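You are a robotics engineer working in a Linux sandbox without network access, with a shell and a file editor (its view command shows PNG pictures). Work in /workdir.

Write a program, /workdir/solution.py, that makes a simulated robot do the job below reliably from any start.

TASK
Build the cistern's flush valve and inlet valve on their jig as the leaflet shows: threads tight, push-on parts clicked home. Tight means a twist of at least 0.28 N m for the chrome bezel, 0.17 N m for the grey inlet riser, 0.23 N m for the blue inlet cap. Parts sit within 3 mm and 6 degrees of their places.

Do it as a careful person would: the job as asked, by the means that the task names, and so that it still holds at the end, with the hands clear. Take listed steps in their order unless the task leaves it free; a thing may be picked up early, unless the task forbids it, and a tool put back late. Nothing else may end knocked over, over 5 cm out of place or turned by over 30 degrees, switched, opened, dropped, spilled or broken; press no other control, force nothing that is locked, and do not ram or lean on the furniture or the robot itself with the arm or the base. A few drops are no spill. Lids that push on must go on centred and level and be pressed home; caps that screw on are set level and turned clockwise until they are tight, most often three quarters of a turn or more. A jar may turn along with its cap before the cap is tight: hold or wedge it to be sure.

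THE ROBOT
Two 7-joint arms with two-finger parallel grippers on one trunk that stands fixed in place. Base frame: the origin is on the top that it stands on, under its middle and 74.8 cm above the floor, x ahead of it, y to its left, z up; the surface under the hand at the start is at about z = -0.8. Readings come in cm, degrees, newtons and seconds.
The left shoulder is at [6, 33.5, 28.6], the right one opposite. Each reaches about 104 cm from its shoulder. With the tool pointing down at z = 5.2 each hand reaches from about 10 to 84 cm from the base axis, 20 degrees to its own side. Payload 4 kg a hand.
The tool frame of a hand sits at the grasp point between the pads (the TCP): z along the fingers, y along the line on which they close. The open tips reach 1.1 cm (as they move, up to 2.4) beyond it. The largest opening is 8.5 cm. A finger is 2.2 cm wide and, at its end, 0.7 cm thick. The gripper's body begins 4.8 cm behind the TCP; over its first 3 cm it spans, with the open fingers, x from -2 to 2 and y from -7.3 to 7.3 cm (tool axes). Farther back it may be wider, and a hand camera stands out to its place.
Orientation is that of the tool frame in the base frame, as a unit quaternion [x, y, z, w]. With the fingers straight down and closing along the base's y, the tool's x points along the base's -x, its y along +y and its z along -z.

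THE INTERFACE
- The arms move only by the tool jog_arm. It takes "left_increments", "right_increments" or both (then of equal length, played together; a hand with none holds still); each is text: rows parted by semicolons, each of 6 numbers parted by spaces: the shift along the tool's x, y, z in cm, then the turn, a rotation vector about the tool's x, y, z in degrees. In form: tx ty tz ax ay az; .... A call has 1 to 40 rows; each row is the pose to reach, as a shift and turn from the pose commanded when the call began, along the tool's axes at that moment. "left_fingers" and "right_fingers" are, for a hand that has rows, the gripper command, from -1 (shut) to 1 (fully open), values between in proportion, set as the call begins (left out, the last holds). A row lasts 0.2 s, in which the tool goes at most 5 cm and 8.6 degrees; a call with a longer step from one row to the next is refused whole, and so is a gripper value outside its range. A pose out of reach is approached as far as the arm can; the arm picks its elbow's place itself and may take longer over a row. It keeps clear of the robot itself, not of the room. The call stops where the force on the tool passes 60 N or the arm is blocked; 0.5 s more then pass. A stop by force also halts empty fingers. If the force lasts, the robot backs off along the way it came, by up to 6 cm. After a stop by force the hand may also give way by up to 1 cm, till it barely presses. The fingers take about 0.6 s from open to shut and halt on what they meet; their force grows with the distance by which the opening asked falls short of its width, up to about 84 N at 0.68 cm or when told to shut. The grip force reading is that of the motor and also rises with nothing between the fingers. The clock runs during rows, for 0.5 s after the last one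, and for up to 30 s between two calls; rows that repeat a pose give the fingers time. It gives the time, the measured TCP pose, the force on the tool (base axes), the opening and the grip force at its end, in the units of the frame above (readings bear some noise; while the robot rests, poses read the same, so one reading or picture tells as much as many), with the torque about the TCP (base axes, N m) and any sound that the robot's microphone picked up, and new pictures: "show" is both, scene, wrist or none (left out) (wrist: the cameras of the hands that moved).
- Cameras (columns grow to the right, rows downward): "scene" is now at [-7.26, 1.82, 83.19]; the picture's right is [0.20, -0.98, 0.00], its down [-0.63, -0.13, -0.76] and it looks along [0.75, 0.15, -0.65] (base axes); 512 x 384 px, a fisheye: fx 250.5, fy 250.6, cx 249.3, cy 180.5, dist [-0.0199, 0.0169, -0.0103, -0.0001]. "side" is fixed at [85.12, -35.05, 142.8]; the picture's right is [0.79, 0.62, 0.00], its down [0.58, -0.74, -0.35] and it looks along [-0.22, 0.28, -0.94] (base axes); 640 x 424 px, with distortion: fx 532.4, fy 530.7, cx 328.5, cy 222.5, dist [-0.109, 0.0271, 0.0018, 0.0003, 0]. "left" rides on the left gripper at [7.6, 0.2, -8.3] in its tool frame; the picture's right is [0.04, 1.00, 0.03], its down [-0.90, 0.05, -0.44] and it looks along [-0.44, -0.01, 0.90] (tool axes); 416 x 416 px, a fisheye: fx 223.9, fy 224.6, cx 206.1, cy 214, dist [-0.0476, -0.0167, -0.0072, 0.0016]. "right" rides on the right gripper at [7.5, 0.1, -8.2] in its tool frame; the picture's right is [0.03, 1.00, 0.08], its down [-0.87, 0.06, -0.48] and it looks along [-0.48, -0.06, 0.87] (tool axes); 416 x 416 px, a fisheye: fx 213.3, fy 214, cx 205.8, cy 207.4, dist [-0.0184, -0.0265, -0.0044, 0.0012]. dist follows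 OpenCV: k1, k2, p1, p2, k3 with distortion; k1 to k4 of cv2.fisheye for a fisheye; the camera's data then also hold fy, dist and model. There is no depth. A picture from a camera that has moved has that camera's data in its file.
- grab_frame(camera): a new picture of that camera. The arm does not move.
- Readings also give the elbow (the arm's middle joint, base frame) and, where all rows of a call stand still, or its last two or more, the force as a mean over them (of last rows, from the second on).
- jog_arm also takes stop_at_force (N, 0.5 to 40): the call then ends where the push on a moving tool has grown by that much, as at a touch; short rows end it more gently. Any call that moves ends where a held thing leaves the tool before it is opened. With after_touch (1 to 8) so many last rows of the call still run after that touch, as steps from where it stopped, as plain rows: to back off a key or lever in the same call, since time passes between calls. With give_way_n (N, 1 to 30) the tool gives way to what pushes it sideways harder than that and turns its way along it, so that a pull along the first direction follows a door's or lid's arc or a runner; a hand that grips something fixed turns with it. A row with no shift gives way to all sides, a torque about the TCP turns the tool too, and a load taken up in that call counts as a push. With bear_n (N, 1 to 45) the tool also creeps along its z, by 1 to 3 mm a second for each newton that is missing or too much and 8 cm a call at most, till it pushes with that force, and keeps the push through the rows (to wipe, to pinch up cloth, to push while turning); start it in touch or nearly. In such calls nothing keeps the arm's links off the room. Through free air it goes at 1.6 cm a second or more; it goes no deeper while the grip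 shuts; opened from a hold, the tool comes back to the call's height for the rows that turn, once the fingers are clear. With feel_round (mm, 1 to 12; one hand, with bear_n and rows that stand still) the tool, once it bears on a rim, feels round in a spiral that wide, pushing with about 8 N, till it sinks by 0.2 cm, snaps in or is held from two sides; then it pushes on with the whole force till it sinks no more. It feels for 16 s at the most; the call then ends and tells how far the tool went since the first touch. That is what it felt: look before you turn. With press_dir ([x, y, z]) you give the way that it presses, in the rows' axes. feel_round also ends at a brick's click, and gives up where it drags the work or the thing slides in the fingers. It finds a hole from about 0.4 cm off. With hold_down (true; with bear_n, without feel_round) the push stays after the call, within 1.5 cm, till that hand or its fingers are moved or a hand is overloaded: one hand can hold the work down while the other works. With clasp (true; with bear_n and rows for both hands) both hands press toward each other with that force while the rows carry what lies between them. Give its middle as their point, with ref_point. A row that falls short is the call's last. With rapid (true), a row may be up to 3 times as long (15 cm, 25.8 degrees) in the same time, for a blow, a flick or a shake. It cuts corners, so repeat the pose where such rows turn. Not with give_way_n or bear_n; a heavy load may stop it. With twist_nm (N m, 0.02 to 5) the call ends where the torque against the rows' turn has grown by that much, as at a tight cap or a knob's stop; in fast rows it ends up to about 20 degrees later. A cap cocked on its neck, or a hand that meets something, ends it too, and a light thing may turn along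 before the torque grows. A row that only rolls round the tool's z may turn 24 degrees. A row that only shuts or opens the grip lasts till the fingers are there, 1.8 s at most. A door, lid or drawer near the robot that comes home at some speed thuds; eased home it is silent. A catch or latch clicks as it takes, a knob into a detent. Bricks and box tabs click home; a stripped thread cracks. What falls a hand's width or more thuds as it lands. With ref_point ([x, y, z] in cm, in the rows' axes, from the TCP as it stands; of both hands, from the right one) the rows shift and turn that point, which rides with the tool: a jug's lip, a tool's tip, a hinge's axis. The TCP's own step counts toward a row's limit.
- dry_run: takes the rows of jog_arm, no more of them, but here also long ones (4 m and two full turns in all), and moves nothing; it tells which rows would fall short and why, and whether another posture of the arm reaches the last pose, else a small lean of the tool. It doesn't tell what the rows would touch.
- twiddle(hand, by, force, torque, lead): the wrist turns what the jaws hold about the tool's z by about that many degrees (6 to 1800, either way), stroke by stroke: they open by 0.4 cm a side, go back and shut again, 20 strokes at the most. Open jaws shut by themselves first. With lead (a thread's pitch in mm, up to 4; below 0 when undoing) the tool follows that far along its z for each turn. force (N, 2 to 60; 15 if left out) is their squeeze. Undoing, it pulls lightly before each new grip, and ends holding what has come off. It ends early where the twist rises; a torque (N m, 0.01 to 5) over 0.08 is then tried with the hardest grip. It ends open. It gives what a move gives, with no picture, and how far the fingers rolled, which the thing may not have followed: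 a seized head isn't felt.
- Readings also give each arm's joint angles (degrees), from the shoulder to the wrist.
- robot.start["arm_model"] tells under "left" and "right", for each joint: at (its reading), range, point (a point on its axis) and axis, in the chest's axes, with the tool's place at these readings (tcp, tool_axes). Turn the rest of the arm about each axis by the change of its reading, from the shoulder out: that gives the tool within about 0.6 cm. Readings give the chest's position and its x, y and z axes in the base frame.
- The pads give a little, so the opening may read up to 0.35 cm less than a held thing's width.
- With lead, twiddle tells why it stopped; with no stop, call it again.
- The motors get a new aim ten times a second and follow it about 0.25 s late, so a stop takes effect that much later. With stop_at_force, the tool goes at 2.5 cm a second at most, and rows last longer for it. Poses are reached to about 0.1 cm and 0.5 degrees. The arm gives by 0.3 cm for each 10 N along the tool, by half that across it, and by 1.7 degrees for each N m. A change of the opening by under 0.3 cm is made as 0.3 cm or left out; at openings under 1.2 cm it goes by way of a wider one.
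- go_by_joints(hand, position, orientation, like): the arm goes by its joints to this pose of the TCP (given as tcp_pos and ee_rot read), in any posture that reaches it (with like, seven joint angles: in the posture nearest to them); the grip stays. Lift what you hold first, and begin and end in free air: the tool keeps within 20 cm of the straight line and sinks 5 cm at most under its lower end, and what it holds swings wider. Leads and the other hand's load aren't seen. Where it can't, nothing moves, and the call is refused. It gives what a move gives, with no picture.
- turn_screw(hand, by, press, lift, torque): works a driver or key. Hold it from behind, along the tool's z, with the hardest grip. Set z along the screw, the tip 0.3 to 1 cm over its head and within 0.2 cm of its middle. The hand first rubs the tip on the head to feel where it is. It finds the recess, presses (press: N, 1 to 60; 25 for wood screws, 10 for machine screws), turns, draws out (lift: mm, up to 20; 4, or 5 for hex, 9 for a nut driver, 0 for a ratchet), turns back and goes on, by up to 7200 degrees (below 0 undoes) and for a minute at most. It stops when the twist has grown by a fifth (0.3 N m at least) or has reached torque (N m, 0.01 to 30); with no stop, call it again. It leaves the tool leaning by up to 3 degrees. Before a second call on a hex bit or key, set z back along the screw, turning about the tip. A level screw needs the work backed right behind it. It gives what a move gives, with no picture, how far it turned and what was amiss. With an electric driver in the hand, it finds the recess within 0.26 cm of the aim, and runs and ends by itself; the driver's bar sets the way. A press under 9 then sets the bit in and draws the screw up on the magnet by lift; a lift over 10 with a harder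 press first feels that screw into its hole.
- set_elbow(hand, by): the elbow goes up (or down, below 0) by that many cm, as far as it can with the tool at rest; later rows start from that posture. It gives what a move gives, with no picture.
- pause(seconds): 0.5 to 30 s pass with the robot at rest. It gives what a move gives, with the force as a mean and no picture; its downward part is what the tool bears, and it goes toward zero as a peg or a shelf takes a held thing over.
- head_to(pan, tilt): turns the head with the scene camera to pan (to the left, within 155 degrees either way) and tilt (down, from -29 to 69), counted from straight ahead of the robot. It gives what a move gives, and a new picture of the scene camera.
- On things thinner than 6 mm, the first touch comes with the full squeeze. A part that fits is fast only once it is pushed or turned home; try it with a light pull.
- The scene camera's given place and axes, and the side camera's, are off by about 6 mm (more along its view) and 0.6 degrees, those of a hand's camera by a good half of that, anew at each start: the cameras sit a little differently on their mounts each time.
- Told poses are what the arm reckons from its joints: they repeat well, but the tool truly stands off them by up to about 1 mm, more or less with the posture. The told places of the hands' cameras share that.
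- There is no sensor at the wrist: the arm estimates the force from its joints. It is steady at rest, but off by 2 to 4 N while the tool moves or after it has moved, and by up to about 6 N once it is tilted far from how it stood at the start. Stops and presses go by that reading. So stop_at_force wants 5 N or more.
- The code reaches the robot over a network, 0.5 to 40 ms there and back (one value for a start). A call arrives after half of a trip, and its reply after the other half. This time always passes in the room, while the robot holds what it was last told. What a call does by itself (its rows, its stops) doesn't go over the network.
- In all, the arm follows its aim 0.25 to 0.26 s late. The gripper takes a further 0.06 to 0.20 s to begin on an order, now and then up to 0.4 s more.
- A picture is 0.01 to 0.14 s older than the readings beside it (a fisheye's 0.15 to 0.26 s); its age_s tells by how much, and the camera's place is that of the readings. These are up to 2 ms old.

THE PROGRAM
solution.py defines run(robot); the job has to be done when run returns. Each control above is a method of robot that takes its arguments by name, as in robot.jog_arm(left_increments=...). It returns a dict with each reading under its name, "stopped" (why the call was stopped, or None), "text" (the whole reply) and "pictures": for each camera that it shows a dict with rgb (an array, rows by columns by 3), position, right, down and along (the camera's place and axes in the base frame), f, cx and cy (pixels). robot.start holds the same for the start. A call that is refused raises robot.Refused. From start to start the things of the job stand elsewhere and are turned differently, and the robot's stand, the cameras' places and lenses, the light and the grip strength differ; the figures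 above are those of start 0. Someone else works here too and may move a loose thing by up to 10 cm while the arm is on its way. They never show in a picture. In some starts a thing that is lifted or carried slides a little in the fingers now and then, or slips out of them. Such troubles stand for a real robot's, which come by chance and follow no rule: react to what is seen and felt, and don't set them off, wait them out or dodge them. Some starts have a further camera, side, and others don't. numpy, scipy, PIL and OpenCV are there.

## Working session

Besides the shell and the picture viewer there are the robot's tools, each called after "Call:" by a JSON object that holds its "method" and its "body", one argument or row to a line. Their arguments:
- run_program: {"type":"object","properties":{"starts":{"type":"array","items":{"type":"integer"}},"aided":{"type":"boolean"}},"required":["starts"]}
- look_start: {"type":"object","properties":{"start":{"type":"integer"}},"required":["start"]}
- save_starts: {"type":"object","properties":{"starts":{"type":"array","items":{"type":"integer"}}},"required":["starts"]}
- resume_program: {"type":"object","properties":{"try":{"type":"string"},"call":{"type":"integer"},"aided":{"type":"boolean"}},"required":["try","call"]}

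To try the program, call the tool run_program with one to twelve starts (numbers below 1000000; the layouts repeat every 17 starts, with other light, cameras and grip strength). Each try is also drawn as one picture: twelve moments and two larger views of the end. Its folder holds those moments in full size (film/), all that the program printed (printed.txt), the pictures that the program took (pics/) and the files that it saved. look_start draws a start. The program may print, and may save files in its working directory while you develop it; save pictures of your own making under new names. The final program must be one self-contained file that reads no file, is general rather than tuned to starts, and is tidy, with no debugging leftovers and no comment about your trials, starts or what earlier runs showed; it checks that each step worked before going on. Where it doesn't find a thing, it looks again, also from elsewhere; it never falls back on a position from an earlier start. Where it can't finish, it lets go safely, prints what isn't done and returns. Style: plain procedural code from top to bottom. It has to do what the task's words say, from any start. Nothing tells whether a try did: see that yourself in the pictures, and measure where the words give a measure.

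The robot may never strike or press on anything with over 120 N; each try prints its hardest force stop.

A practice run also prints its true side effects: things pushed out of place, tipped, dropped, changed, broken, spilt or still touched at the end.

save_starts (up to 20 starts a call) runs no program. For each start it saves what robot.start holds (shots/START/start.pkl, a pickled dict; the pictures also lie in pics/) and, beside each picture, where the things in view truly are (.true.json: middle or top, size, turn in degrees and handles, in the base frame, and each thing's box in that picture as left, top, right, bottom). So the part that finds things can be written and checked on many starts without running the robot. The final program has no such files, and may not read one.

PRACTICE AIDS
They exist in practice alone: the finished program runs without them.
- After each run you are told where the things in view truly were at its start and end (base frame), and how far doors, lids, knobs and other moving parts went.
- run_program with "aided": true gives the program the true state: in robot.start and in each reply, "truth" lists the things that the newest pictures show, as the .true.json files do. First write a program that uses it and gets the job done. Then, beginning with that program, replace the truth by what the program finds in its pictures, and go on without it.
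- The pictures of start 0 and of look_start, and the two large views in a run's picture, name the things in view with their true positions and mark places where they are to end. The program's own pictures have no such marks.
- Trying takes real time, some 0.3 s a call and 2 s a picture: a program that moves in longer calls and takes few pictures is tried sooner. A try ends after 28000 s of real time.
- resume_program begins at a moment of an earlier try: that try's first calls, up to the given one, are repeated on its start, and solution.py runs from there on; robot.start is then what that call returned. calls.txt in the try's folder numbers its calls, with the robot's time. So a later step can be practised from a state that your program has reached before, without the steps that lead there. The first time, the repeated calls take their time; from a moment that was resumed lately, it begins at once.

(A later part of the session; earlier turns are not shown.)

```bash
cd /workdir/runs; grep -l "At the ring: a catch" */log.txt; echo; for d in 040_* 044_* 053_* 056_*; do echo "$d T: $(grep ' at_home tube' $d/log.txt | tail -1 | cut -c15-) | H: $(grep ' home float' $d/log.txt | tail -1| cut -c13-) | F: $(grep ' at_home float' $d/log.txt | tail -1 | cut -c16-) | $(grep ' home tower' $d/log.txt | head -1| cut -c13-)" | sed 's/score//g; s/  */ /g; s/_start//' ; done; cat /workdir/dev/p5_parts.py
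```

```text
056_start1049/log.txt

0401003 T: [-0.03 0.11 0.06] [-0.04 0.2 57. ] 0.64 | H: [ 0.04 0.08 -0. ] 0.31 | F: [-0.07 0.1 0.09] [ 0.22 -0.11 57. ] 0.60 | [-0. -0. -0.] 0.05
0401004 T: | H: | F: | 
0401005 T: [-0.07 -0.03 0.05] [ 0.05 -0.2 57. ] 0.70 | H: [-0.01 0.05 0. ] 0.28 | F: [-0.04 0.07 0. ] [ 0.45 -0.33 57. ] 0.54 | [ 0.01 -0.01 -0. ] 0.05
0401006 T: [-0.13 0.12 0.06] [ 0.49 -0.91 56.99] 0.68 | H: [-0.06 0.03 0. ] 0.53 | F: [-0.08 0.05 0.08] [-0.31 0.34 57. ] 0.65 | [-0. -0.03 -0. ] 0.19
0401007 T: NO | H: | F: | 
0401008 T: [ 0.05 -0.09 0.01] [ 0.54 -0.6 56.99] 0.42 | H: [-0.09 0.09 0. ] 0.20 | F: [-0.02 -0.05 -0. ] [-0.11 0.08 57. ] 0.39 | [ 0.01 0.03 -0. ] 0.05
0401009 T: [-0.01 0.01 0.03] [-0.08 -0. 57. ] 0.72 | H: [ 0.03 -0. -0. ] 0.46 | F: [-0.01 0.01 0.01] [ 0.3 -0.53 57. ] 0.56 | [-0. -0. -0.] 0.05
0401010 T: [0.05 0.12 0.06] [-0.02 -0.36 57. ] 0.76 | H: [-0.04 0.05 0. ] 0.54 | F: [-0.12 0.08 0.08] [ 0.59 0.2 57. ] 0.67 | [ 0.01 0.01 -0. ] 0.01
0401011 T: [-0.08 0.02 0.04] [ 0.33 -0.3 57. ] 0.76 | H: [-0.08 0.07 -0. ] 0.45 | F: [-0.09 0.05 0.09] [-0.6 0.34 57. ] 0.65 | [ 0.03 0.03 -0. ] 0.13
0401012 T: [0.09 0.09 0.04] [-0.42 0.26 57. ] 0.76 | H: [ 0.09 0.1 -0. ] 0.50 | F: [0.06 0.11 0.09] [-0.12 -0.06 57. ] 0.66 | [ 0.02 0.01 -0. ] 0.02
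0401013 T: [0.03 0.02 0.06] [ 0.48 0.12 57. ] 0.74 | H: [ 0.02 -0.05 0. ] 0.49 | F: [ 0.03 -0.07 0.05] [ 0.11 0.25 57. ] 0.68 | [-0.03 -0. 0. ] 0.16
0401014 T: [-0.05 -0.05 0.04] [ 0.16 0.43 57. ] 0.71 | H: [-0.03 0.11 0. ] 0.48 | F: [-0.03 0.2 0.09] [ 0.13 -0.03 57. ] 0.68 | [ 0. 0. -0.] 0.08
0441015 T: [0. 0.14 0.04] [-0.04 -0.16 57. ] 0.68 | H: [ 0.08 0.02 -0. ] 0.48 | F: [ 0.03 -0.09 0.02] [ 0.38 -0.08 57. ] 0.57 | [ 0.05 0.07 -0. ] 0.20
0441016 T: [-0.01 -0.05 0.05] [-0.19 -0.03 57. ] 0.75 | H: [ 0.01 -0.01 0. ] 0.53 | F: [-0.04 -0.06 0.06] [-0.54 -0. 57. ] 0.61 | [-0.01 0.01 0. ] 0.02
0441017 T: [0.04 0.03 0.07] [ 0.01 -0.26 57. ] 0.73 | H: [-0.02 0.01 0. ] 0.23 | F: [0.03 0.07 0.08] [-0.39 -0.07 57. ] 0.64 | [ 0.01 -0.01 -0. ] 0.05
0441018 T: [-0.03 0.08 0.06] [ 0.06 0.23 57. ] 0.76 | H: [ 0.01 0.02 -0. ] 0.44 | F: [ 0.02 -0.06 0.08] [ 0.31 0.08 57. ] 0.61 | [ 0. 0. -0.] 0.05
0441019 T: [-0.09 -0.03 0.06] [-0.05 -0.18 57. ] 0.75 | H: [0.03 0.07 0. ] 0.46 | F: [-0.03 0.16 0.06] [-0.23 -0.4 57. ] 0.54 | [ 0.01 -0.02 -0. ] 0.09
0441020 T: [-0.08 -0.01 0.06] [ 0.09 -0.56 57. ] 0.74 | H: [-0.07 0. 0. ] 0.54 | F: [0.03 0.03 0.06] [ 0.62 -0.61 56.99] 0.66 | [-0.01 0.01 0. ] 0.04
0441021 T: [ 0.12 -0.03 0.03] [ 0.11 0.13 57. ] 0.71 | H: [ 0.12 -0.03 0. ] 0.43 | F: [ 0.03 -0.08 0.07] [-0.08 -0.6 57. ] 0.58 | [0.02 0.01 0. ] 0.00
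0441022 T: [-0.04 0.06 0.05] [-0.32 -0.31 57. ] 0.69 | H: [-0.05 0.05 0. ] 0.57 | F: [-0.07 -0.04 0.04] [ 0.01 -0.05 57. ] 0.64 | [ 0.04 -0.06 -0. ] 0.10
0441023 T: [-0.05 -0.04 0. ] [ 0.1 -0.22 57. ] 0.72 | H: [-0.08 -0.03 0. ] 0.50 | F: [-0.08 -0.03 0.12] [ 0.12 0.49 57. ] 0.68 | [0. 0.01 0. ] 0.06
0441024 T: [ 0.03 -0.06 0.09] [ 0.48 0.18 57. ] 0.77 | H: [0.06 0.02 0. ] 0.37 | F: [-0.02 0.09 0.03] [ 0.03 0.18 57. ] 0.49 | [ 0.03 -0.02 -0. ] 0.04
0441025 T: [-0.03 0.02 0.08] [-0. 0.19 57. ] 0.74 | H: [0.06 0.02 0. ] 0.41 | F: [ 0.02 -0.03 0.03] [-0.4 0.02 57. ] 0.55 | [-0. 0.01 0. ] 0.13
0441026 T: [0.01 0. 0.03] [ 0.24 -0.13 57. ] 0.76 | H: [ 0.03 -0.03 0. ] 0.39 | F: [ 0.02 -0.11 0.09] [-0.81 -0.54 56.99] 0.60 | [-0.02 -0.01 0. ] 0.03
0531027 T: [-0.02 0.09 0.06] [-0.03 0.2 57. ] 0.74 | H: [-0.1 0.01 0. ] 0.50 | F: [-0.1 -0.01 0.13] [-0.33 0.22 57. ] 0.65 | [ 0.03 -0.01 -0. ] 0.08
0531028 T: [-0.05 0.02 0.07] [-0.13 -0.18 57. ] 0.74 | H: [-0.1 0.07 0. ] 0.53 | F: [-0.17 0. 0.06] [ 0.23 0.36 57. ] 0.63 | [ 0. 0.02 -0. ] 0.05
0531029 T: [0.01 0.04 0.01] [-0.15 -0.19 57. ] 0.77 | H: [ 0.01 0.04 -0. ] 0.48 | F: [0.04 0.11 0.1 ] [ 0.06 0.16 57. ] 0.69 | [-0.02 0. 0. ] 0.16
0531030 T: [ 0.04 -0.02 0.03] [ 0.47 0.49 57. ] 0.77 | H: [-0.09 -0.07 -0. ] 0.40 | F: [-0.13 -0.03 0.06] [ 0.44 -0.16 57. ] 0.61 | [-0.01 -0.01 0. ] 0.11
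0531031 T: [-0.06 -0.11 0.03] [ 0.45 0.23 57. ] 0.75 | H: [-0.01 0.05 0. ] 0.53 | F: [-0.08 0.07 0.14] [-0.18 0.24 57. ] 0.67 | [-0.01 0.01 -0. ] 0.09
0531032 T: [-0.03 -0.04 0.06] [-0.04 -0.04 57. ] 0.69 | H: [ 0.06 -0.06 0. ] 0.45 | F: [ 0.02 -0.06 0. ] [ 0.43 0.03 57. ] 0.57 | [0.01 0.02 0. ] 0.03
0531033 T: [ 0.07 -0. 0.09] [ 0.31 0.19 57. ] 0.75 | H: [ 0.07 0. -0. ] 0.41 | F: [-0.05 0.02 0.05] [-0.21 -0.06 57. ] 0.67 | [ 0.01 -0. -0. ] 0.14
0531034 T: [-0.04 0.02 0.06] [-0.28 -0.03 57. ] 0.73 | H: [0.01 0.07 0. ] 0.42 | F: [-0.06 0.14 0.07] [-0.05 0.23 57. ] 0.60 | [-0.01 0.02 -0. ] 0.02
0531035 T: [-0.04 -0.03 0.09] [ 0.16 0.16 57. ] 0.77 | H: [ 0.02 -0.02 -0. ] 0.35 | F: [-0.02 -0.04 0.07] [-0.31 0.43 57. ] 0.59 | [-0. 0. -0.] 0.11
0531036 T: [-0.05 0.04 0.03] [-0.07 0.1 57. ] 0.75 | H: [-0.1 0.03 0. ] 0.46 | F: [-0.09 0.06 0.09] [-1.15 -0.15 56.99] 0.57 | [ 0.03 0.02 -0. ] 0.06
0531037 T: [-0.01 0. 0.06] [ 0.31 -0.22 57. ] 0.72 | H: [-0.01 0.04 0. ] 0.48 | F: [-0.04 0.07 0.09] [ 0.19 -0. 57. ] 0.65 | [0.01 0.02 0. ] 0.03
0531038 T: [ 0. -0.01 0.06] [-0.08 -0.1 57. ] 0.66 | H: [ 0.09 -0.03 -0. ] 0.36 | F: [ 0.01 -0.09 0.05] [-0.56 -0.01 57. ] 0.57 | [-0.01 -0. 0. ] 0.05
0561044 T: [-0.06 0.07 0.03] [ 0.17 -0.35 57. ] 0.71 | H: [-0.05 0.07 -0. ] 0.49 | F: [-0.09 0.04 0.1 ] [-0.25 -0.21 57. ] 0.69 | [ 0.04 0. -0. ] 0.12
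0561045 T: [0.04 0. 0.04] [-0.06 -0.2 57. ] 0.72 | H: [-0.06 0.08 0. ] 0.47 | F: [-0.09 0.1 0.06] [ 0.27 0.37 57. ] 0.56 | [-0.01 -0.01 0. ] 0.00
0561049 T: [0.11 0.02 0.06] [-0. -0.05 57. ] 0.71 | H: [ 0.08 -0.01 0. ] 0.52 | F: [-0.01 -0.11 0.08] [ 0.2 -0.03 57. ] 0.69 | [-0.01 -0.01 -0. ] 0.10
# ---------------------------------------------------------------- finding the parts

# Ranges of log brightness, red over green and green over blue, in light that shows the bench as WOOD.
WOOD = np.array([5.07, 0.16, 0.35])
TINTS = {
    "gasket": [(0, 4.1), (-0.05, 0.3), (-0.05, 0.7)],
    "seat": [(4.4, 5.1), (-0.05, 0.1), (-0.05, 0.12)],
    "seal": [(4, 4.9), (0.7, 2), (-0.7, 0.85)],
    "tube": [(4.8, 6), (0, 0.13), (0, 0.26)],
    "float": [(3.6, 5), (-1, -0.15), (-1, -0.2)],
    "tower": [(4.8, 6), (0, 0.13), (0, 0.26)],
    "bezel": [(4.4, 6), (-0.05, 0.13), (-0.05, 0.26)],
    "ring": [(4.1, 5.4), (-2, -0.25), (-0.1, 0.3)],
    "button": [(3.8, 5.3), (-1, -0.2), (0.3, 2)],
    "riser": [(4.3, 5), (0, 0.12), (0, 0.18)],
    "cup": [(0, 4.3), (-0.05, 0.2), (-0.05, 0.35)],
    "filter": [(4.1, 5.3), (0, 0.32), (0.55, 3)],
    "diaphragm": [(3.9, 5), (0.42, 0.9), (0.35, 3)],
    "cap": [(3.8, 5), (-1, -0.15), (-1, -0.25)],
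}

# How far the axis is from upright when a part lies on its side; the limp gasket never does.
LYING = {"seat": 69, "seal": 90, "tube": 95, "float": 90, "tower": 90, "bezel": 80, "ring": 90, "button": 90,
         "riser": 92, "cup": 90, "filter": 78, "diaphragm": 90, "cap": 90}
STEMMED = ("tube", "button", "riser", "filter")

# From close by, a cap on its head shows all the edges of an upright one; the bezel's reflections fake edges.
UPSIDE_DOWN_ODDS = {"cap": 1.05, "bezel": 0.75}

# The most distinct parts are sought first, so that later ones are not mistaken for them.
SEARCH_ORDER = ("seal", "ring", "float", "cap", "button", "cup", "seat", "tube", "tower", "riser", "diaphragm",
                "filter", "gasket", "bezel")


def score_of(part):
    return part["score"]


def either_way_up(name):
    return len(RINGS[name]) == 1


def flesh(name, axis):
    """Points spread through the thick sections of the part with this axis, counted from its foot."""
    rings, k = shape(name)[shape(name)[:, 3] > 0.8], np.arange(36)
    low, high, inner, outer = rings[k % len(rings)].T
    radius, along = 0.35 * inner + 0.65 * outer, low + (high - low) * (0.1 + 0.8 * (k * 0.29 % 1))
    return np.c_[radius * np.cos(2.4 * k), radius * np.sin(2.4 * k), along] @ swing(UP, axis).T


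def waist(name):
    """The height of the middle of the part's bulk."""
    low, high, _, outer = shape(name).T
    return np.average((low + high) / 2, weights=(high - low) * outer ** 2)


def middle_of(name, part):
    return part["foot"] + waist(name) * part["axis"]


def likeness(view, name):
    """For each pixel, from 0 to 1, how much it has the part's colour rather than the bench's."""
    wood = tint(world["wood"][view["hand"]])
    colour = tint(blur(view["log"], 0.6))
    unlike_wood = 1 - np.exp(-(((colour - wood) / np.float32([0.7, 0.12, 0.15])) ** 2).sum(axis=2))
    # What tinges the bench may be the light, which tinges the part too, or the wood itself.
    casts = np.float32((wood - WOOD) * [[1, 0.5, 0.6], [1, 0.1, 0.1]])
    low, high = np.float32(TINTS[name]).T
    excess = colour - np.clip(colour, low + casts.min(axis=0), high + casts.max(axis=0))
    return unlike_wood * np.exp(-((excess / np.float32([0.2, 0.08, 0.1])) ** 2).sum(axis=2))


def stands_over(body, pose, spots):
    return np.all(np.abs(to_body(pose, spots))[..., :2] < body["boxes"][0][4:], axis=-1)


def resting(name, spots, axis):
    """The foot of a part that rests with its middle over these spots: on the bench, the jig's plate or a rack."""
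    rings = shape(name)
    lowest = (rings[:, :2] * axis[2] - rings[:, 3:] * np.hypot(axis[0], axis[1])).min()
    on_rack = RACK["boxes"][0][3] * world["scale"]
    if axis[2] > 0.99 and name in STEMMED:
        on_rack -= rings[0, 1]
    ground = JIG["boxes"][0][3] * world["scale"] * stands_over(JIG, world["jig"], spots)
    ground = ground + on_rack * sum(stands_over(RACK, rack, spots) for rack in world["racks"])
    feet = spots - waist(name) * axis
    feet[..., 2] = world["bench"] + ground - lowest
    return feet


def within_bench(spots):
    """How far the spots lie within the bench's edges."""
    origin, axes, _ = world["jig"]
    return (BENCH - np.abs((spots - origin) @ axes)[..., :2]).min(axis=-1)


def on_open_bench(spots):
    """Which spots are on the bench and under neither the leaflet nor the robot."""
    sheet = world["screens"][1][1]
    from_sheet = (spots - sheet[0]) @ about("z", bearing(sheet[1][:, 0])) / sheet[2]
    free = (within_bench(spots) > 0) & ((np.abs(from_sheet[..., 0]) > 21) | (from_sheet[..., 1] < 0))
    for hand in HANDS:
        free &= np.abs(spots - world["arms"][hand]["shoulder"])[..., :2].max(axis=-1) > 6
    return free & (np.hypot(spots[..., 0], spots[..., 1]) > 6)


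def screens_for(name):
    return world["screens"] + [(body_of(n), pose_from(part)) for n, part in world["parts"].items() if n != name]


def best_views(views, point, screens, count):
    clear = [view for view in views if in_sight(view, point[None], screens)[0]]
    return sorted(clear, key=lambda view: np.linalg.norm(view["eye"] - point))[:count]


def rim_map(views, grid, cell, radius):
    """For each point of a level grid, how clearly the views show a circle of this radius round it."""
    total, count = 0.0, 0.5
    for view in views:
        pixels = project(view, grid)
        flat = blur(sample(view["log"], pixels), 0.7)
        dx, dy = cv2.Sobel(flat, cv2.CV_32F, 1, 0) / 8, cv2.Sobel(flat, cv2.CV_32F, 0, 1) / 8
        xx, yy, xy = (np.einsum("ijk,ijk->ij", a, b) for a, b in ((dx, dx), (dy, dy), (dx, dy)))
        seen = sample(view["free"], pixels)
        total, count = total + seen / (xx + yy + 0.035 ** 2) * np.array([xx - yy, 2 * xy]), count + seen
    x, y, _ = np.moveaxis(plane_grid((0, 0), cell * (radius // cell + 3), cell, 0), 2, 0)
    ring = np.exp(-((np.hypot(x, y) - radius) / cell) ** 2)
    ring /= ring.sum() * (x * x + y * y + 1e-6)
    return sum(cv2.filter2D(field / count, -1, ring * way) for field, way in zip(total, (x * x - y * y, 2 * x * y)))


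def standing_places(name, views, images, middle, half, axis):
    """Places with the axis straight up or down at which the part's widest rim shows."""
    rings = shape(name)
    radius, along = max((r, z * axis[2]) for low, high, _, r in rings for z in (low, high))
    if name in ("tube", "riser") and axis[2] > 0:
        radius, along = rings[-1, 3], length(name)
    feet = resting(name, plane_grid(middle, half, 0.25, 0), axis).astype(np.float32)
    rims = feet + np.float32(along * UP)
    colour = blur(plane_map(views, images, rims[::2, ::2]), 1.4 * radius)
    score = rim_map(views, rims, 0.25, radius) * np.minimum(0.05 + cv2.resize(colour, rims.shape[1::-1]), 0.25)
    return [{"foot": feet[peak].astype(float), "axis": axis} for peak in peaks(score * on_open_bench(feet), 4, 12)]


def lying_places(name, views, images, middle, half, screens):
    """Places on its side, round the patches of its colour, at which the part's outline shows."""
    tilt, radius, found = np.radians(LYING[name]), shape(name)[:, 3].max(), []
    axes = [level(yaw) * np.sin(tilt) + UP * np.cos(tilt) for yaw in range(0, 180 if either_way_up(name) else 360, 12)]
    grid = middle_of(name, {"foot": resting(name, plane_grid(middle, half, 0.5, 0), axes[0]), "axis": axes[0]})
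    colour = plane_map(views, images, grid)
    patches = (blur(colour, 1.2 * radius) - 0.8 * blur(colour, 4 * radius)) * on_open_bench(grid)
    for peak in peaks(patches, 8, 8):
        near = best_views(views, grid[peak], screens, 3)
        if not near or patches[peak] < 0.3 * patches.max():
            continue
        spots = plane_grid(grid[peak], 0.6 + length(name) / 5, 0.25, 0).reshape(-1, 3)
        for axis in axes:
            feet = resting(name, spots, axis)
            central = {"foot": feet[len(feet) // 2], "axis": axis}
            matches = []
            for view in near:
                points, _, normals = seen_edges(view, body_of(name), pose_from(central), screens, 5.0)
                matches.append(edge_match(view, project(view, points + (feet - central["foot"])[:, None]), normals))
            scores = np.hstack(matches).sum(axis=1) / (np.hstack(matches).shape[1] + 5)
            best = np.argsort(-scores)[:30]
            scores = scores[best] * plane_map(views, images, feet[best, None] + flesh(name, axis)).mean(axis=1)
            found.append({"foot": feet[best[np.argmax(scores)]], "axis": axis, "score": scores.max()})
    return sorted(found, key=score_of)[-10:]


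def settle(name, part, views, screens, spread=0.4):
    """The resting part's place moved onto the edges in the views, with a score from 0 to 1."""
    middle = middle_of(name, part)
    lying = abs(part["axis"][2]) < 0.9
    reach = np.clip(spread * views[0]["focal"][0] / np.linalg.norm(views[0]["eye"] - middle), 2.5, 8)
    pose = fit(views, body_of(name), pose_from(part), (spread, spread, 0.03, 0, 0, 10 * lying, 0), screens,
               pivot=middle, reaches=(reach, 0.8 * reach, 0.5 * reach + 1, 2, 1.5))
    return {"foot": pose[0], "axis": pose[1][:, 2], "score": edge_score(views, body_of(name), pose, screens)}


def colour_share(name, part, views, images):
    return plane_map(views, images, part["foot"] + flesh(name, part["axis"])).mean()


def overlap(name, part, screens):
    """The share of the part that would be inside something else."""
    points = part["foot"] + flesh(name, part["axis"])
    solids = [solid for body, pose in screens if body != RACK for solid in solids_of(body, pose)]
    return np.mean(gaps(np.c_[points, np.zeros(len(points))], solids).min(axis=0) < 0)


def rate(name, place, views, images, screens):
    """A place settled on the views and scored by outline and colour."""
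    near = best_views(views, middle_of(name, place), screens, 8 if name == "tower" else 4)
    if not near or overlap(name, place, screens) > 0.12:
        return dict(place, score=0.0)
    part = settle(name, place, near, screens)
    share = colour_share(name, part, views, images) + 0.15 * (name == "bezel")
    part["score"] *= min(0.15 + 3 * share, 0.7 + 0.4 * share) * max(0.0, 1 - 3 * overlap(name, part, screens))
    part["score"] *= bool(on_open_bench(middle_of(name, part)) and best_views(near, middle_of(name, part), screens, 1))
    return part


def variants(name, part, views):
    """Places nearby for which this one may have been mistaken."""
    foot, axis = part["foot"], part["axis"]
    if abs(axis[2]) > 0.9:
        places = [{"foot": foot + 0.5 * level(way), "axis": axis} for way in (0, 90, 180, 270)]
        racked = name in STEMMED and any(stands_over(RACK, rack, foot) for rack in world["racks"])
        return places + [{"foot": foot + 0.7 * UP, "axis": axis}] * (racked and len(views) > 2)
    places = [{"foot": foot + by * axis * [1, 1, 0], "axis": axis} for by in (-1, -0.5, 0.5, 1)]
    return places + [{"foot": foot + (length(name) + by) * axis * [1, 1, 0], "axis": axis * [-1, -1, 1]}
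                     for by in (-1, 0, 1)]


def polish(name, part, views, images, screens):
    for _ in range(3):
        best = max((rate(name, place, views, images, screens) for place in variants(name, part, views)), key=score_of)
        if best["score"] < part["score"] + 0.01:
            break
        part = best
    return part


def right_way_round(tower, views):
    """The lying tower with its neck, which has few edges, at that end where the views show less of the bench."""
    shoulder, top, inner, _ = shape("tower")[-1]
    neck = np.array([inner * level(way) + (top - 0.3) * UP for way in range(0, 360, 30)])
    wood = [bare_wood(view) for view in views]
    reverse = dict(tower, foot=tower["foot"] + shoulder * tower["axis"], axis=-tower["axis"])
    return min(tower, reverse, key=lambda p: plane_map(views, wood, p["foot"] + neck @ swing(UP, p["axis"]).T).sum())


def search(name, views, middle, half):
    """The part's likeliest place within half of middle: standing, lying or upside down. Or None."""
    images, screens, best = [likeness(view, name) for view in views], screens_for(name), {"score": 0.22}
    ways = [(UP, 1.0)] + [(None, 0.95)] * (name in LYING)
    ways += [(-UP, UPSIDE_DOWN_ODDS.get(name, 0.9) - 0.12 * (half > 20))] * (not either_way_up(name))
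    for axis, odds in ways:
        if best["score"] > 0.55 and odds < 1:
            continue
        if axis is None:
            places = lying_places(name, views, images, middle, half, screens)
        else:
            places = standing_places(name, views, images, middle, half, axis)
        for part in sorted((rate(name, place, views, images, screens) for place in places), key=score_of)[:-3:-1]:
            if part["score"] > 0.5 * best["score"]:
                part = polish(name, part, views, images, screens)
                best = max(best, dict(part, score=odds * part["score"]), key=score_of)
    if "foot" not in best:
        return None
    return right_way_round(best, views) if name == "tower" and abs(best["axis"][2]) < 0.5 else best
```

```bash
cd /workdir/runs; for d in 056_start1045 040_start1008; do n=$(grep -n ' at_home float' $d/log.txt | tail -1 | cut -d: -f1); sed -n "$((n-12)),$((n+1))p" $d/log.txt | cut -c1-150; echo; done; grep -n "TRUTH float" 056_start1045/log.txt | cut -c1-200; grep -n " load float" 05[36]_*/log.txt | cut -c1-170 | tail -12; cat /workdir/dev/p3_see.py | sed -n 1,244p | grep -n "^def " ; ls 056_start1045/v*.pkl | grep -n -E "float|tube" 
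```

```text
   creep<<genexpr><insert t520 r [53.6   1.27 10.71] d[-0.05  0.08  0.87] F [1.8 0.8 0.3] Tz0.16 w 3.93 69.7 e[7 1 1]  
   creep<<genexpr><insert t521 r [53.56  1.27 10.5 ] d[-0.08  0.07  0.66] F [ 1.2  1.4 -0.7] Tz0.11 w 3.93 69.7 e[ 3  1 -5]  
   creep<<genexpr><insert t521 r [53.56  1.26 10.4 ] d[-0.08  0.06  0.56] F [ 1.1  0.8 -1.4] Tz0.18 w 3.93 69.5 e[3 0 0]  
   creep<<genexpr><insert t522 r [53.54  1.25 10.26] d[-0.1   0.05  0.42] F [ 1.2  0.7 -1.4] Tz0.20 w 3.93 70.0 e[ 1 -1  1]  
   creep<<genexpr><insert t523 r [53.57  1.24 10.  ] d[-0.08  0.04  0.16] F [ 1.9  1.3 -0.4] Tz0.16 w 3.93 69.3 e[  4  -2 -10]  
   creep<<genexpr><insert t524 r [53.59  1.26 10.  ] d[-0.06  0.07  0.16] F [ 1.8  1.8 -0.5] Tz0.09 w 3.93 69.7 e[6 0 5]  
   creep<<genexpr><insert t524 r [53.62  1.29  9.97] d[-0.02  0.1   0.13] F [1.9 0.  2.2] Tz0.03 w 3.93 69.9 e[ 9  3 17]  
   back_off<put_in<build_in t525 r [53.53  1.27  9.97] d[-0.11  0.07  0.13] F [ 2.6 -0.2  0.9] Tz0.05 w 3.93 69.9 e[0 1 0]  
   set_fingers<release<put_in t526 r [53.52  1.26  9.96]  F [ 1.8 -0.5  0.1] Tz0.06 w 5.88 0.0 e[-1 -1 -1]  
   release<put_in<build_in t527 r [53.49  1.27 14.44]  F [ 2.5  0.5 -1.2] Tz-0.02 w 5.88 0.0 e[-4  0 -3]  
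   set_fingers<put_in<build_i t529 r [53.5   1.27 14.42]  F [ 1.6  0.6 -1. ] Tz-0.05 w 8.52 0.1 e[-3  0 -5]  
   wait<look<put_in<build_in< t530 r [53.51  1.26 14.42]  F [ 1.6  0.6 -1. ] Tz-0.05 w 8.52 0.0 e[-2 -1 -5]  
 at_home float [-0.09  0.1   0.06] [ 0.27  0.37 57.  ] score 0.56
  TRUTH float [53.6, 1.2, 7.2] tilt 0 yaw 118.0 [5.5, 9.0] h6.28 err [ 0.04  0.1  -0.01]

   go_joints<route<travel<clo t757 r [ 49.37 -13.49  24.08]  F [-1.8  0.7 -1.2] Tz-0.07 w 8.53 0.0 e[0 1 8]  
   go_joints<route<travel<clo t764 r [45.31 -7.11 24.04]  F [-1.7 -0.1 -0.9] Tz0.02 w 8.53 0.2 e[-5 -1  4]  
   go_joints<route<travel<clo t765 r [45.33 -7.11 20.03]  F [-1.7  0.8 -0.8] Tz0.07 w 8.53 0.0 e[-3 -1 -7]  
   wait<look<close_ups<look_a t766 r [45.35 -7.1  20.07]  F [-1.5  0.9 -0.6] Tz0.05 w 8.53 0.0 e[-1  0 -3]  
   go_joints<route<travel<clo t767 r [45.45 -7.11 24.04]  F [-2.5  0.2 -0.7] Tz0.00 w 8.53 0.1 e[ 5 -3  4]  
   go_joints<route<travel<clo t772 r [ 44.08 -13.39  22.73]  F [-2.   1.1 -0.9] Tz-0.05 w 8.53 0.1 e[-3  1 -4]  
   go_joints<route<travel<clo t777 r [ 44.52 -19.42  23.97]  F [-1.6  2.5 -0.6] Tz-0.07 w 8.53 0.1 e[-3 -2 -3]  
   go_joints<route<travel<clo t778 r [ 44.57 -19.46  20.09]  F [-2.4  2.9 -0.2] Tz-0.15 w 8.53 0.0 e[ 2 -6 -1]  
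   wait<look<close_ups<look_a t779 r [ 44.54 -19.4   20.1 ]  F [-2.4  2.9 -0.2] Tz-0.14 w 8.53 0.1 e[-1  0  0]  
   go_joints<route<travel<clo t782 r [ 52.03 -16.    20.75]  F [-1.9  2.2 -0.8] Tz-0.03 w 8.53 0.1 e[ 0 -1 -1]  
   go_joints<route<travel<clo t785 r [ 56.4  -15.97  20.09]  F [-0.8  1.4  0.1] Tz0.21 w 8.53 0.1 e[ 1 -1 -1]  
   wait<look<close_ups<look_a t786 r [ 56.4  -15.98  20.11]  F [-0.8  1.5  0. ] Tz0.22 w 8.53 0.1 e[ 1 -2  1]  
 at_home float [-0.02 -0.05 -0.  ] [-0.11  0.08 57.  ] score 0.39
DONE float [] t786

306:  TRUTH float [27.8, 16.9, 1.2] tilt 0 yaw -158.0 [-0.5, 2.9] h-0.01 err [-0.05  0.04  0.02]
312:  TRUTH float [27.8, 16.9, 1.2] tilt 0 yaw -158.0 [-0.5, 2.9] h-0.01 err [-0.01  0.03  0.02]
319:  TRUTH float [53.8, 1.1, 17.2] tilt 0 yaw 117.0 [15.4, 18.9] h16.76 err [ 0.03  0.09 -0.02]
364:  TRUTH float [53.6, 1.2, 7.2] tilt 0 yaw 118.0 [5.5, 9.0] h6.28 err [ 0.04  0.1  -0.01]
053_start1036/log.txt:285: load float [-0.02  0.01  4.46] moved [-0.02  0.01 -0.01] [-0.01 -0.02 -0.  ] score 0.72
053_start1036/log.txt:291: load float [-0.03  0.03  4.46] moved [-0.01  0.01 -0.01] [ 0.03 -0.02 -0.  ] score 0.73
053_start1037/log.txt:265: load float [0.02 0.02 4.51] moved [-0.    0.02 -0.01] [ 0.06 -0.02 -0.  ] score 0.74
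053_start1037/log.txt:270: load float [0.06 0.02 4.5 ] moved [ 0.04  0.   -0.01] [-0.01 -0.01  0.  ] score 0.76
053_start1038/log.txt:287: load float [0.01 0.01 4.43] moved [ 0.01  0.01 -0.01] [ 0.06 -0.02 -0.  ] score 0.72
053_start1038/log.txt:293: load float [-0.04 -0.01  4.42] moved [-0.05 -0.02 -0.01] [-0.03  0.02  0.  ] score 0.64
056_start1044/log.txt:355: load float [-0.01  0.03  4.44] moved [-0.03  0.03 -0.01] [ 0.1   0.01 -0.  ] score 0.76
056_start1044/log.txt:362: load float [-0.02  0.02  4.43] moved [-0.01 -0.01 -0.01] [-0.06  0.01  0.  ] score 0.79
056_start1045/log.txt:311: load float [0.03 0.01 4.43] moved [-0.02  0.01 -0.01] [ 0.11  0.   -0.  ] score 0.75
056_start1045/log.txt:318: load float [0.08 0.03 4.43] moved [ 0.04  0.02 -0.  ] [ 0.08 -0.    0.  ] score 0.79
056_start1049/log.txt:325: load float [0.04 0.06 4.51] moved [ 0.    0.06 -0.  ] [ 0.12 -0.01 -0.  ] score 0.72
056_start1049/log.txt:332: load float [0.03 0.   4.51] moved [-0.01 -0.06 -0.  ] [-0.  0. -0.] score 0.72
3:def project(view, points):
14:def sample(image, pixels):
23:def blur(image, sigma):
27:def mount(view, error):
33:def mask_gripper(view):
52:def make_view(hand, picture):
72:def look(hand):
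80:def hidden(body, points, eye):
107:def outline(body, eye, spacing):
143:def pose_from(part):
148:def to_body(pose, points):
152:def from_body(pose, points):
156:def in_sight(view, points, screens):
164:def seen_edges(view, body, pose, screens=(), pixels_apart=3.0):
176:def edge_match(view, pixels, normals):
182:def nearest_edges(view, pixels, normals, reach):
201:def edge_score(views, body, pose, screens=()):
212:def fit(views, body, pose, doubt, screens=(), frame=None, pivot=None, reaches=(4, 3, 2, 1.5, 1.5)):
19:056_start1045/v018_closeups-tube.pkl
20:056_start1045/v019_closeups-tube.pkl
21:056_start1045/v020_closeups-tube.pkl
41:056_start1045/v040_pick-tube.pkl
42:056_start1045/v041_pick-tube.pkl
43:056_start1045/v042_putin-tube.pkl
44:056_start1045/v043_putin-tube.pkl
45:056_start1045/v044_pick-float.pkl
46:056_start1045/v045_pick-float.pkl
47:056_start1045/v046_putin-float.pkl
48:056_start1045/v047_putin-float.pkl
```

```bash
cd /workdir/dev; sed -n '/^def make_view/,/^def project/p;/^def fit/,$p' p3_see.py; sed -n '/^def close_ups/,/^def overview/p' p4_room.py
```

```text
def make_view(hand, picture):
    """A picture with its camera, in log colours, and the direction of the edge at each pixel."""
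    log = np.log(picture["rgb"].astype(np.float32) + 12.0)
    smooth = blur(log, 0.7)
    dx, dy = cv2.Sobel(smooth, cv2.CV_32F, 1, 0) / 8, cv2.Sobel(smooth, cv2.CV_32F, 0, 1) / 8
    xx, yy, xy = (dx * dx).mean(axis=2), (dy * dy).mean(axis=2), (dx * dy).mean(axis=2)
    floor = 0.02 ** 2 + (1.2 * np.exp(-smooth.mean(axis=2))) ** 2
    tcp, tool = pose_of(hand)
    view = {"hand": hand, "tcp": tcp, "tool": tool, "width": opening(hand), "log": log,
            "tone": blur(picture["rgb"].astype(np.float32), 0.6),
            "edge": np.dstack([xx - yy, 2 * xy]) / (xx + yy + floor)[..., None],
            "told_eye": np.array(picture["position"], float),
            "told_axes": np.column_stack([picture["right"], picture["down"], picture["along"]]),
            "focal": np.array([picture["f"], picture["fy"]]),
            "centre": np.array([picture["cx"], picture["cy"]]), "dist": picture["dist"]}
    mount(view, world["mounts"][hand])
    mask_gripper(view)
    return view


def look(hand):
    """A picture from this hand's camera, once the arm has come to rest."""
    wait()
    return make_view(hand, world["robot"].grab_frame(camera=hand)["pictures"][hand])


# ---------------------------------------------------------------- fitting shapes to edges

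def hidden(body, points, eye):
    """Which points the body hides from the eye; all in the body's frame."""
    ray = eye - points
    ray = np.where(np.abs(ray) < 1e-9, 1e-9, ray)
    result = np.zeros(len(points), bool)
    skin = 0.025

    def span(axis, low, high):
        a, b = (low - points[:, axis]) / ray[:, axis], (high - points[:, axis]) / ray[:, axis]
        return np.minimum(a, b), np.maximum(a, b)

    for x, y, low, high, inner, outer in body["rings"]:
        enter, leave = span(2, low + skin, high - skin)
        flat = points[:, :2] - (x, y)
        a, b, c = (ray[:, :2] ** 2).sum(axis=1), (flat * ray[:, :2]).sum(axis=1), (flat ** 2).sum(axis=1)
        root = np.sqrt(np.maximum(b * b - a * (c - (outer - skin) ** 2), 0))
        enter = np.maximum(np.maximum(enter, (-b - root) / a), 0)
        leave = np.minimum(np.minimum(leave, (-b + root) / a), 1)
        farthest = np.maximum(c + enter * (2 * b + enter * a), c + leave * (2 * b + leave * a))
        result |= (enter < leave) & (farthest > (inner + skin) ** 2)
    for x, y, low, high, half_x, half_y in body["boxes"]:
        spans = np.array([span(0, x - half_x + skin, x + half_x - skin), span(1, y - half_y + skin, y + half_y - skin),
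                          span(2, low + skin, high - skin)])
        result |= np.maximum(spans[:, 0].max(axis=0), 0) < np.minimum(spans[:, 1].min(axis=0), 1)
    return result


def outline(body, eye, spacing):
    """Points on the edges and contours that the eye sees of a body, and their directions."""
    points, tangents = [], []

    def line(start, end):
        count = int(np.ceil(np.linalg.norm(np.subtract(end, start)) / spacing))
        points.append(np.linspace(start, end, 2 * count + 1)[1::2])
        tangents.append(np.tile(unit(np.subtract(end, start)), (count, 1)))

    # The thinnest rings stand for bevels, which have no outer edge where they meet the next ring.
    circles = [(x, y, z, r) for x, y, low, high, inner, outer in body["rings"] for z in (low, high)
               for r in (inner, outer) if r > 0 and (high - low > 0.25 or (z, r) != (low or high, outer))]
    for x, y, z, r in circles:
        if circles.count((x, y, z, r)) == 1:
            t = np.linspace(0, 2 * np.pi, max(8, int(2 * np.pi * r / spacing)), endpoint=False)
            points.append(np.c_[x + r * np.cos(t), y + r * np.sin(t), np.full(len(t), z)])
            tangents.append(np.c_[-np.sin(t), np.cos(t), np.zeros(len(t))])
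    for x, y, low, high, _, outer in body["rings"]:
        away = eye[:2] - (x, y)
        if np.linalg.norm(away) > 1.3 * outer:
            aside = np.degrees(np.arccos(outer / np.linalg.norm(away)))
            for way in (bearing(away) - aside, bearing(away) + aside):
                touch = (x, y, 0) + outer * level(way)
                line(touch + low * UP, touch + high * UP)
    for x, y, low, high, half_x, half_y in body["boxes"]:
        corners = [(x + a * half_x, y + b * half_y) for a, b in ((-1, -1), (1, -1), (1, 1), (-1, 1))]
        for i in range(4):
            line(corners[i - 1] + (high,), corners[i] + (high,))
            if high - low > 0.5:
                line(corners[i - 1] + (low,), corners[i] + (low,))
                line(corners[i] + (low,), corners[i] + (high,))
    points, tangents = np.vstack(points), np.vstack(tangents)
    seen = ~hidden(body, points, eye)
    return points[seen], tangents[seen]


def pose_from(part):
    """A part's place as (origin, axes, scale)."""
    return part["foot"], swing(UP, part["axis"]), world["scale"]


def to_body(pose, points):
    return (points - pose[0]) @ pose[1] / pose[2]


def from_body(pose, points):
    return pose[0] + pose[2] * np.asarray(points, float) @ pose[1].T


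def in_sight(view, points, screens):
    """Which points neither the gripper nor any of the screens, pairs of body and pose, hides."""
    seen = sample(view["free"], project(view, points)) > 0.99
    for body, pose in screens:
        seen &= ~hidden(body, to_body(pose, points), to_body(pose, view["eye"]))
    return seen


def seen_edges(view, body, pose, screens=(), pixels_apart=3.0):
    """The body's edge points in sight, their pixels, and their normals in the picture."""
    eye = to_body(pose, view["eye"])
    points, tangents = outline(body, eye, pixels_apart * np.linalg.norm(eye) / view["focal"][0])
    points, tangents = from_body(pose, points), tangents @ pose[1].T
    seen = in_sight(view, points, screens)
    points, tangents = points[seen], tangents[seen]
    pixels = project(view, points)
    along = unit(project(view, points + 0.01 * tangents) - pixels)
    return points, pixels, along[:, ::-1] * [-1, 1]


def edge_match(view, pixels, normals):
    """From -1 to 1 for each pixel: how clearly an edge with this normal passes there."""
    doubled = np.c_[normals[:, 0] ** 2 - normals[:, 1] ** 2, 2 * normals[:, 0] * normals[:, 1]]
    return (sample(view["edge"], pixels) * doubled).sum(axis=-1)


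def nearest_edges(view, pixels, normals, reach):
    """How far along each normal the likeliest edge lies, and how far it can be trusted."""
    offsets = np.arange(-reach - 1.0, reach + 1.01, 0.5)
    spots = pixels[:, None] + offsets[:, None] * normals[:, None]
    along = (normals[:, ::-1] * [-1, 1])[:, None]
    profile = np.mean([sample(view["tone"], spots + s * along) for s in (-1, 0, 1)], axis=0)
    slope = np.linalg.norm(profile[:, 2:] - profile[:, :-2], axis=2)
    offsets = offsets[1:-1]
    peak = np.zeros_like(slope, bool)
    peak[:, 1:-1] = (slope[:, 1:-1] >= slope[:, :-2]) & (slope[:, 1:-1] > slope[:, 2:])
    peak &= sample(view["free"], spots[:, 1:-1]) > 0.99
    clear = slope / (slope + 6.0 + 0.06 * profile[:, 1:-1].mean(axis=2))
    best = np.clip(np.argmax(peak * clear * np.exp(-0.5 * (offsets / reach) ** 2), axis=1), 1, len(offsets) - 2)
    row = np.arange(len(pixels))
    before, at, after = slope[row, best - 1], slope[row, best], slope[row, best + 1]
    fine = 0.25 * (before - after) / np.minimum(before - 2 * at + after, -1e-6)
    return offsets[best] + np.clip(fine, -0.25, 0.25), peak[row, best] * clear[row, best] ** 2


def edge_score(views, body, pose, screens=()):
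    """The share of the body's outline along which the views show an edge."""
    matches = []
    for view in views:
        _, pixels, normals = seen_edges(view, body, pose, screens)
        miss, trust = nearest_edges(view, pixels, normals, 2.0)
        matches.append(np.maximum(edge_match(view, pixels, normals), 0) * (trust > 0) * np.exp(-(miss / 1.6) ** 4))
    matches = np.concatenate(matches)
    return matches.sum() / (len(matches) + 5)


def fit(views, body, pose, doubt, screens=(), frame=None, pivot=None, reaches=(4, 3, 2, 1.5, 1.5)):
def fit(views, body, pose, doubt, screens=(), frame=None, pivot=None, reaches=(4, 3, 2, 1.5, 1.5)):
    """Moves a body onto the edges in the views.
    """Moves a body onto the edges in the views.


    doubt holds seven standard deviations of the first guess: the shift and the turn about
    doubt holds seven standard deviations of the first guess: the shift and the turn about
    the pivot, both along the frame's axes, and the share by which its size may be off.
    the pivot, both along the frame's axes, and the share by which its size may be off.
    """
    """
    frame = np.eye(3) if frame is None else frame
    frame = np.eye(3) if frame is None else frame
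    pivot = pose[0] if pivot is None else pivot
    pivot = pose[0] if pivot is None else pivot
    doubt = np.array(doubt, float)
    doubt = np.array(doubt, float)
    change, now = np.zeros(7), pose
    change, now = np.zeros(7), pose
    for reach in reaches:
    for reach in reaches:
        slopes, misses, trusts = [], [], []
        slopes, misses, trusts = [], [], []
        for view in views:
        for view in views:
            points, pixels, normals = seen_edges(view, body, now, screens)
            points, pixels, normals = seen_edges(view, body, now, screens)
            miss, trust = nearest_edges(view, pixels, normals, reach)
            miss, trust = nearest_edges(view, pixels, normals, reach)
            pull = np.stack([((project(view, points + 0.01 * e) - pixels) * normals).sum(axis=1) / 0.01
            pull = np.stack([((project(view, points + 0.01 * e) - pixels) * normals).sum(axis=1) / 0.01
                             for e in np.eye(3)], axis=1)
                             for e in np.eye(3)], axis=1)
            arm = points - pivot - frame @ change[:3]
            arm = points - pivot - frame @ change[:3]
            slopes.append(np.c_[pull @ frame, np.radians(np.cross(arm, pull) @ frame), (pull * arm).sum(axis=1)])
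            slopes.append(np.c_[pull @ frame, np.radians(np.cross(arm, pull) @ frame), (pull * arm).sum(axis=1)])
            misses.append(miss)
            misses.append(miss)
            trusts.append(trust)
            trusts.append(trust)
        slopes, misses, trusts = np.vstack(slopes), np.concatenate(misses), np.concatenate(trusts)
        slopes, misses, trusts = np.vstack(slopes), np.concatenate(misses), np.concatenate(trusts)
        misses, slopes = misses + slopes @ change, slopes * doubt
        misses, slopes = misses + slopes @ change, slopes * doubt
        guess = change / np.maximum(doubt, 1e-12)
        guess = change / np.maximum(doubt, 1e-12)
        for width in (0.6 * reach, 0.4 * reach, 0.3 * reach):
        for width in (0.6 * reach, 0.4 * reach, 0.3 * reach):
            weight = trusts / (1 + ((misses - slopes @ guess) / width) ** 2) ** 2 / (0.5 * reach) ** 2
            weight = trusts / (1 + ((misses - slopes @ guess) / width) ** 2) ** 2 / (0.5 * reach) ** 2
            guess = np.linalg.solve((slopes.T * weight) @ slopes + np.eye(7), (slopes.T * weight) @ misses)
            guess = np.linalg.solve((slopes.T * weight) @ slopes + np.eye(7), (slopes.T * weight) @ misses)
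        change = guess * doubt
        change = guess * doubt
        turn, size = turned(frame @ change[3:6]), 1 + change[6]
        turn, size = turned(frame @ change[3:6]), 1 + change[6]
        now = (pivot + frame @ change[:3] + size * turn @ (pose[0] - pivot), turn @ pose[1], pose[2] * size)
        now = (pivot + frame @ change[:3] + size * turn @ (pose[0] - pivot), turn @ pose[1], pose[2] * size)
    return now
    return now




def close_ups(hand, spot, sides, nearest):
    """Pictures of a spot from those sides that the hand can get to, as near as there is room."""
    outward, views = bearing(spot - world["arms"][hand]["shoulder"]), []
    for heading, wished in sides:
        for lean, farther in itertools.product((wished, 0, 35, 50), (0, 3, 6, 10, 14)):
            axes = tool_axes(outward + heading, lean)
            position = spot - (nearest + farther) * axes[:, 2]
            posture = inverse(hand, position, axes)
            if posture is not None and arm_gaps(hand, posture, obstacles(hand)).min() > 1.2:
                try:
                    travel(hand, position, axes)
                except Trouble:
                    continue
                views.append(look(hand))
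                break
    return views


def survey():
    """Looks the bench over, calibrates both hand cameras on it and maps it. Returns the pictures."""
    world["fixtures"] = [block([60, 0, 0], np.eye(3), [42, 70, 29.5])]
    for hand in HANDS:
        glide(hand, np.r_[pose_of(hand)[0][:2], 40.0])
    views = {hand: overview(hand) for hand in HANDS}
    world["wood"] = {hand: measure_wood(views[hand]) for hand in HANDS}
    jig = find_jig(views["left"] + views["right"])
    map_room(views["left"] + views["right"], jig)
    world["fixtures"] += [block([45, 0, 0], np.eye(3), [60, 70, 10.5])]
    world["fixtures"] += [block(rack[0], rack[1], [6, 2, 16]) for rack in world["racks"]]
    heights = []
    for hand in reversed(HANDS):
        views[hand] += close_ups(hand, jig[0], ((-135, 20), (-45, 0), (45, 20), (135, 0)), 14)
        for end in (-45, 45):
            spot = jig[0] + jig[1] @ [end, -5, 0]
            if spot[0] > 20:
                views[hand] += close_ups(hand, spot, [(0, 35)], 26)
        world["mounts"][hand], height = calibrate(views[hand], jig[0])
        heights.append(height)
    world["bench"] = np.mean(heights)
    views = views["left"] + views["right"]
    jig = (np.r_[jig[0][:2], world["bench"]], jig[1], jig[2])
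    for _ in range(4):
        jig = fit(views, JIG, jig, (0.5, 0.5, 0, 0, 0, 2, 0.02), reaches=(6, 4, 3, 2, 1.5, 1.5))
    if edge_score(views, JIG, jig) < 0.3:
        raise Trouble("the jig was not found")
    map_room(views, jig)
    return views
```

```bash
cd /workdir/runs; d=040_start1008; n=$(grep -n ' home float' $d/log.txt | head -1 | cut -d: -f1); m=$(grep -n ' at_home float' $d/log.txt | head -1 | cut -d: -f1); echo $n $m; sed -n "$((n-1)),$((n+1))p;$((m-22)),$((m+1))p" $d/log.txt | cut -c1-140; ls $d/v*.pkl | grep -n -E "putin-float|putin-tube"; grep -n "At the float\|At the tube" */log.txt | cut -c1-120 | tail -20
```

```text
319 516
 load float [0.03 0.01 4.49] moved [-0.   -0.03 -0.01] [ 0.07 -0.    0.  ] score 0.73
 home float [ 0.03 -0.1  -0.  ] score 0.20
   glide<insert<put_in t506 r [ 49.37 -13.78  18.66] d[-0.03 -0.12  8.68] F [ 0.4  1.9 -0.1] Tz0.11 w 4.0 58.6 e[-4 -1 -2]  
   wait<look<set_down<free_ha t631 r [30.95 12.98  5.92]  F [-0.9  0.9  0.1] Tz0.22 w 3.96 56.8 e[-3  1  0]  
 load float [0.04 0.04 4.07] moved [ 0.02  0.03 -0.42] [0.6  0.09 0.  ] score 0.53
   glide<set_down<free_hand t632 r [30.89 12.93  4.4 ]  F [-1.2  0.6 -1.2] Tz0.12 w 3.96 56.7 e[-2 -1  0]  
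   glide<lower<set_down t633 r [30.91 12.92  3.55]  F [-0.8  1.1  0.4] Tz0.10 w 3.96 57.2 e[0 0 0] STOP 
   set_fingers<release<set_do t635 r [30.91 12.91  3.54]  F [-0.9  1.  -0.1] Tz0.10 w 5.96 0.0 e[ 0 -1 -1]  
   release<set_down<free_hand t636 r [30.93 12.94 10.57]  F [-1.6  0.7 -1.1] Tz-0.05 w 5.96 0.1 e[2 2 2]  
   back_off<draw_back<recover t637 r [30.93 12.92 10.94]  F [-1.5  0.6 -1.3] Tz0.01 w 5.96 0.0 e[2 0 2]  
   set_fingers<look_around<fi t638 l [42.37 23.17 66.07]  F [ 1.4 -2.2 -1.6] Tz0.20 w 8.53 0.1 e[-2  3 -1]  
   glide<look_around<find_aga t639 r [31.   12.88 17.4 ]  F [-0.9  1.3 -1.6] Tz0.09 w 5.96 0.0 e[-2  3 -3]  
   set_fingers<look_around<fi t640 r [30.99 12.88 17.4 ]  F [-1.1  1.  -1.6] Tz0.09 w 8.53 0.2 e[-3  3 -3]  
   go_joints<route<travel<clo t647 r [27.35 17.09 14.48]  F [-2.2  0.1 -0.4] Tz-0.04 w 8.53 0.1 e[-3 -1  1]  
   wait<look<close_ups<look_a t648 r [27.35 17.09 14.48]  F [-2.2  0.1 -0.3] Tz-0.03 w 8.53 0.1 e[-3 -1  1]  
   go_joints<route<travel<clo t650 r [27.4  17.07 17.98]  F [-0.9  1.  -0.9] Tz-0.07 w 8.53 0.0 e[ 0  1 -2]  
   go_joints<route<travel<clo t653 r [28.24 13.65 17.13]  F [-1.7  1.9 -0.6] Tz-0.10 w 8.53 0.0 e[3 0 0]  
   go_joints<route<travel<clo t657 r [28.36  8.2  17.95]  F [-2.   1.9  0.5] Tz-0.07 w 8.53 0.1 e[-3  1 -5]  
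   go_joints<route<travel<clo t658 r [28.42  8.16 14.45]  F [-1.9  1.7 -0.4] Tz-0.08 w 8.53 0.1 e[ 3 -3 -2]  
   wait<look<close_ups<look_a t659 r [28.41  8.17 14.49]  F [-1.9  1.6 -0.3] Tz-0.09 w 8.53 0.0 e[ 2 -2  2]  
   go_joints<route<travel<clo t660 r [28.51  8.12 18.08]  F [-1.   1.  -1.9] Tz-0.11 w 8.53 0.1 e[-1 -1  8]  
   go_joints<route<travel<clo t664 r [33.46 10.68 17.11]  F [-1.   1.2 -1.3] Tz-0.04 w 8.53 0.1 e[ 0  3 -6]  
   go_joints<route<travel<clo t668 r [36.47 12.16 17.98]  F [-1.   1.7 -1.5] Tz0.09 w 8.53 0.0 e[ 6 -3 -2]  
   go_joints<route<travel<clo t669 r [36.47 12.18 14.44]  F [-0.9  2.6  0.3] Tz0.20 w 8.53 0.1 e[ 6 -1 -3]  
   wait<look<close_ups<look_a t670 r [36.47 12.16 14.5 ]  F [-0.8  2.6  0.4] Tz0.19 w 8.53 0.1 e[ 6 -3  3]  
 at_home float NO
   set_fingers<pick<build_in< t673 r [36.47 12.16 14.49]  F [-0.9  2.6  0.5] Tz0.20 w 5.92 0.0 e[ 6 -3  2]  
41:040_start1008/v040_putin-tube.pkl
42:040_start1008/v041_putin-tube.pkl
48:040_start1008/v047_putin-float.pkl
55:040_start1008/v054_putin-float.pkl
56:040_start1008/v055_putin-float.pkl
040_start1007/log.txt:403:PRINT At the tube: it does not go in.
040_start1007/log.txt:597:PRINT At the tube: it does not go in.
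040_start1007/log.txt:822:PRINT At the tube: it does not go in.
040_start1007/log.txt:1044:PRINT At the tube: it does not go in.
040_start1007/log.txt:1270:PRINT At the tube: it does not go in.
040_start1007/log.txt:1498:PRINT At the tube: it does not go in.
040_start1007/log.txt:1712:PRINT At the tube: it does not go in.
040_start1007/log.txt:1938:PRINT At the tube: it does not go in.
040_start1008/log.txt:489:PRINT At the float: it does not go in.
040_start1008/log.txt:611:PRINT At the float: it does not sit as it should.
040_start1013/log.txt:281:PRINT At the float: the tower is not where it was.
041_start1007/log.txt:204:PRINT At the tube: it does not go in.
041_start1007/log.txt:411:PRINT At the tube: it does not go in.
044_start1025/log.txt:281:PRINT At the float: the float slipped out of the fingers.
044_start1026/log.txt:278:PRINT At the float: the fingers do not hold the float.
053_start1033/log.txt:323:PRINT At the float: the float slipped out of the fingers.
053_start1033/log.txt:344:PRINT At the float: no hand can get at the diaphragm.
053_start1034/log.txt:227:PRINT At the tube: the tube slipped out of the fingers.
053_start1034/log.txt:294:PRINT At the float: the float is not where it was.
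053_start1034/log.txt:322:PRINT At the float: the float slipped out of the fingers.
```

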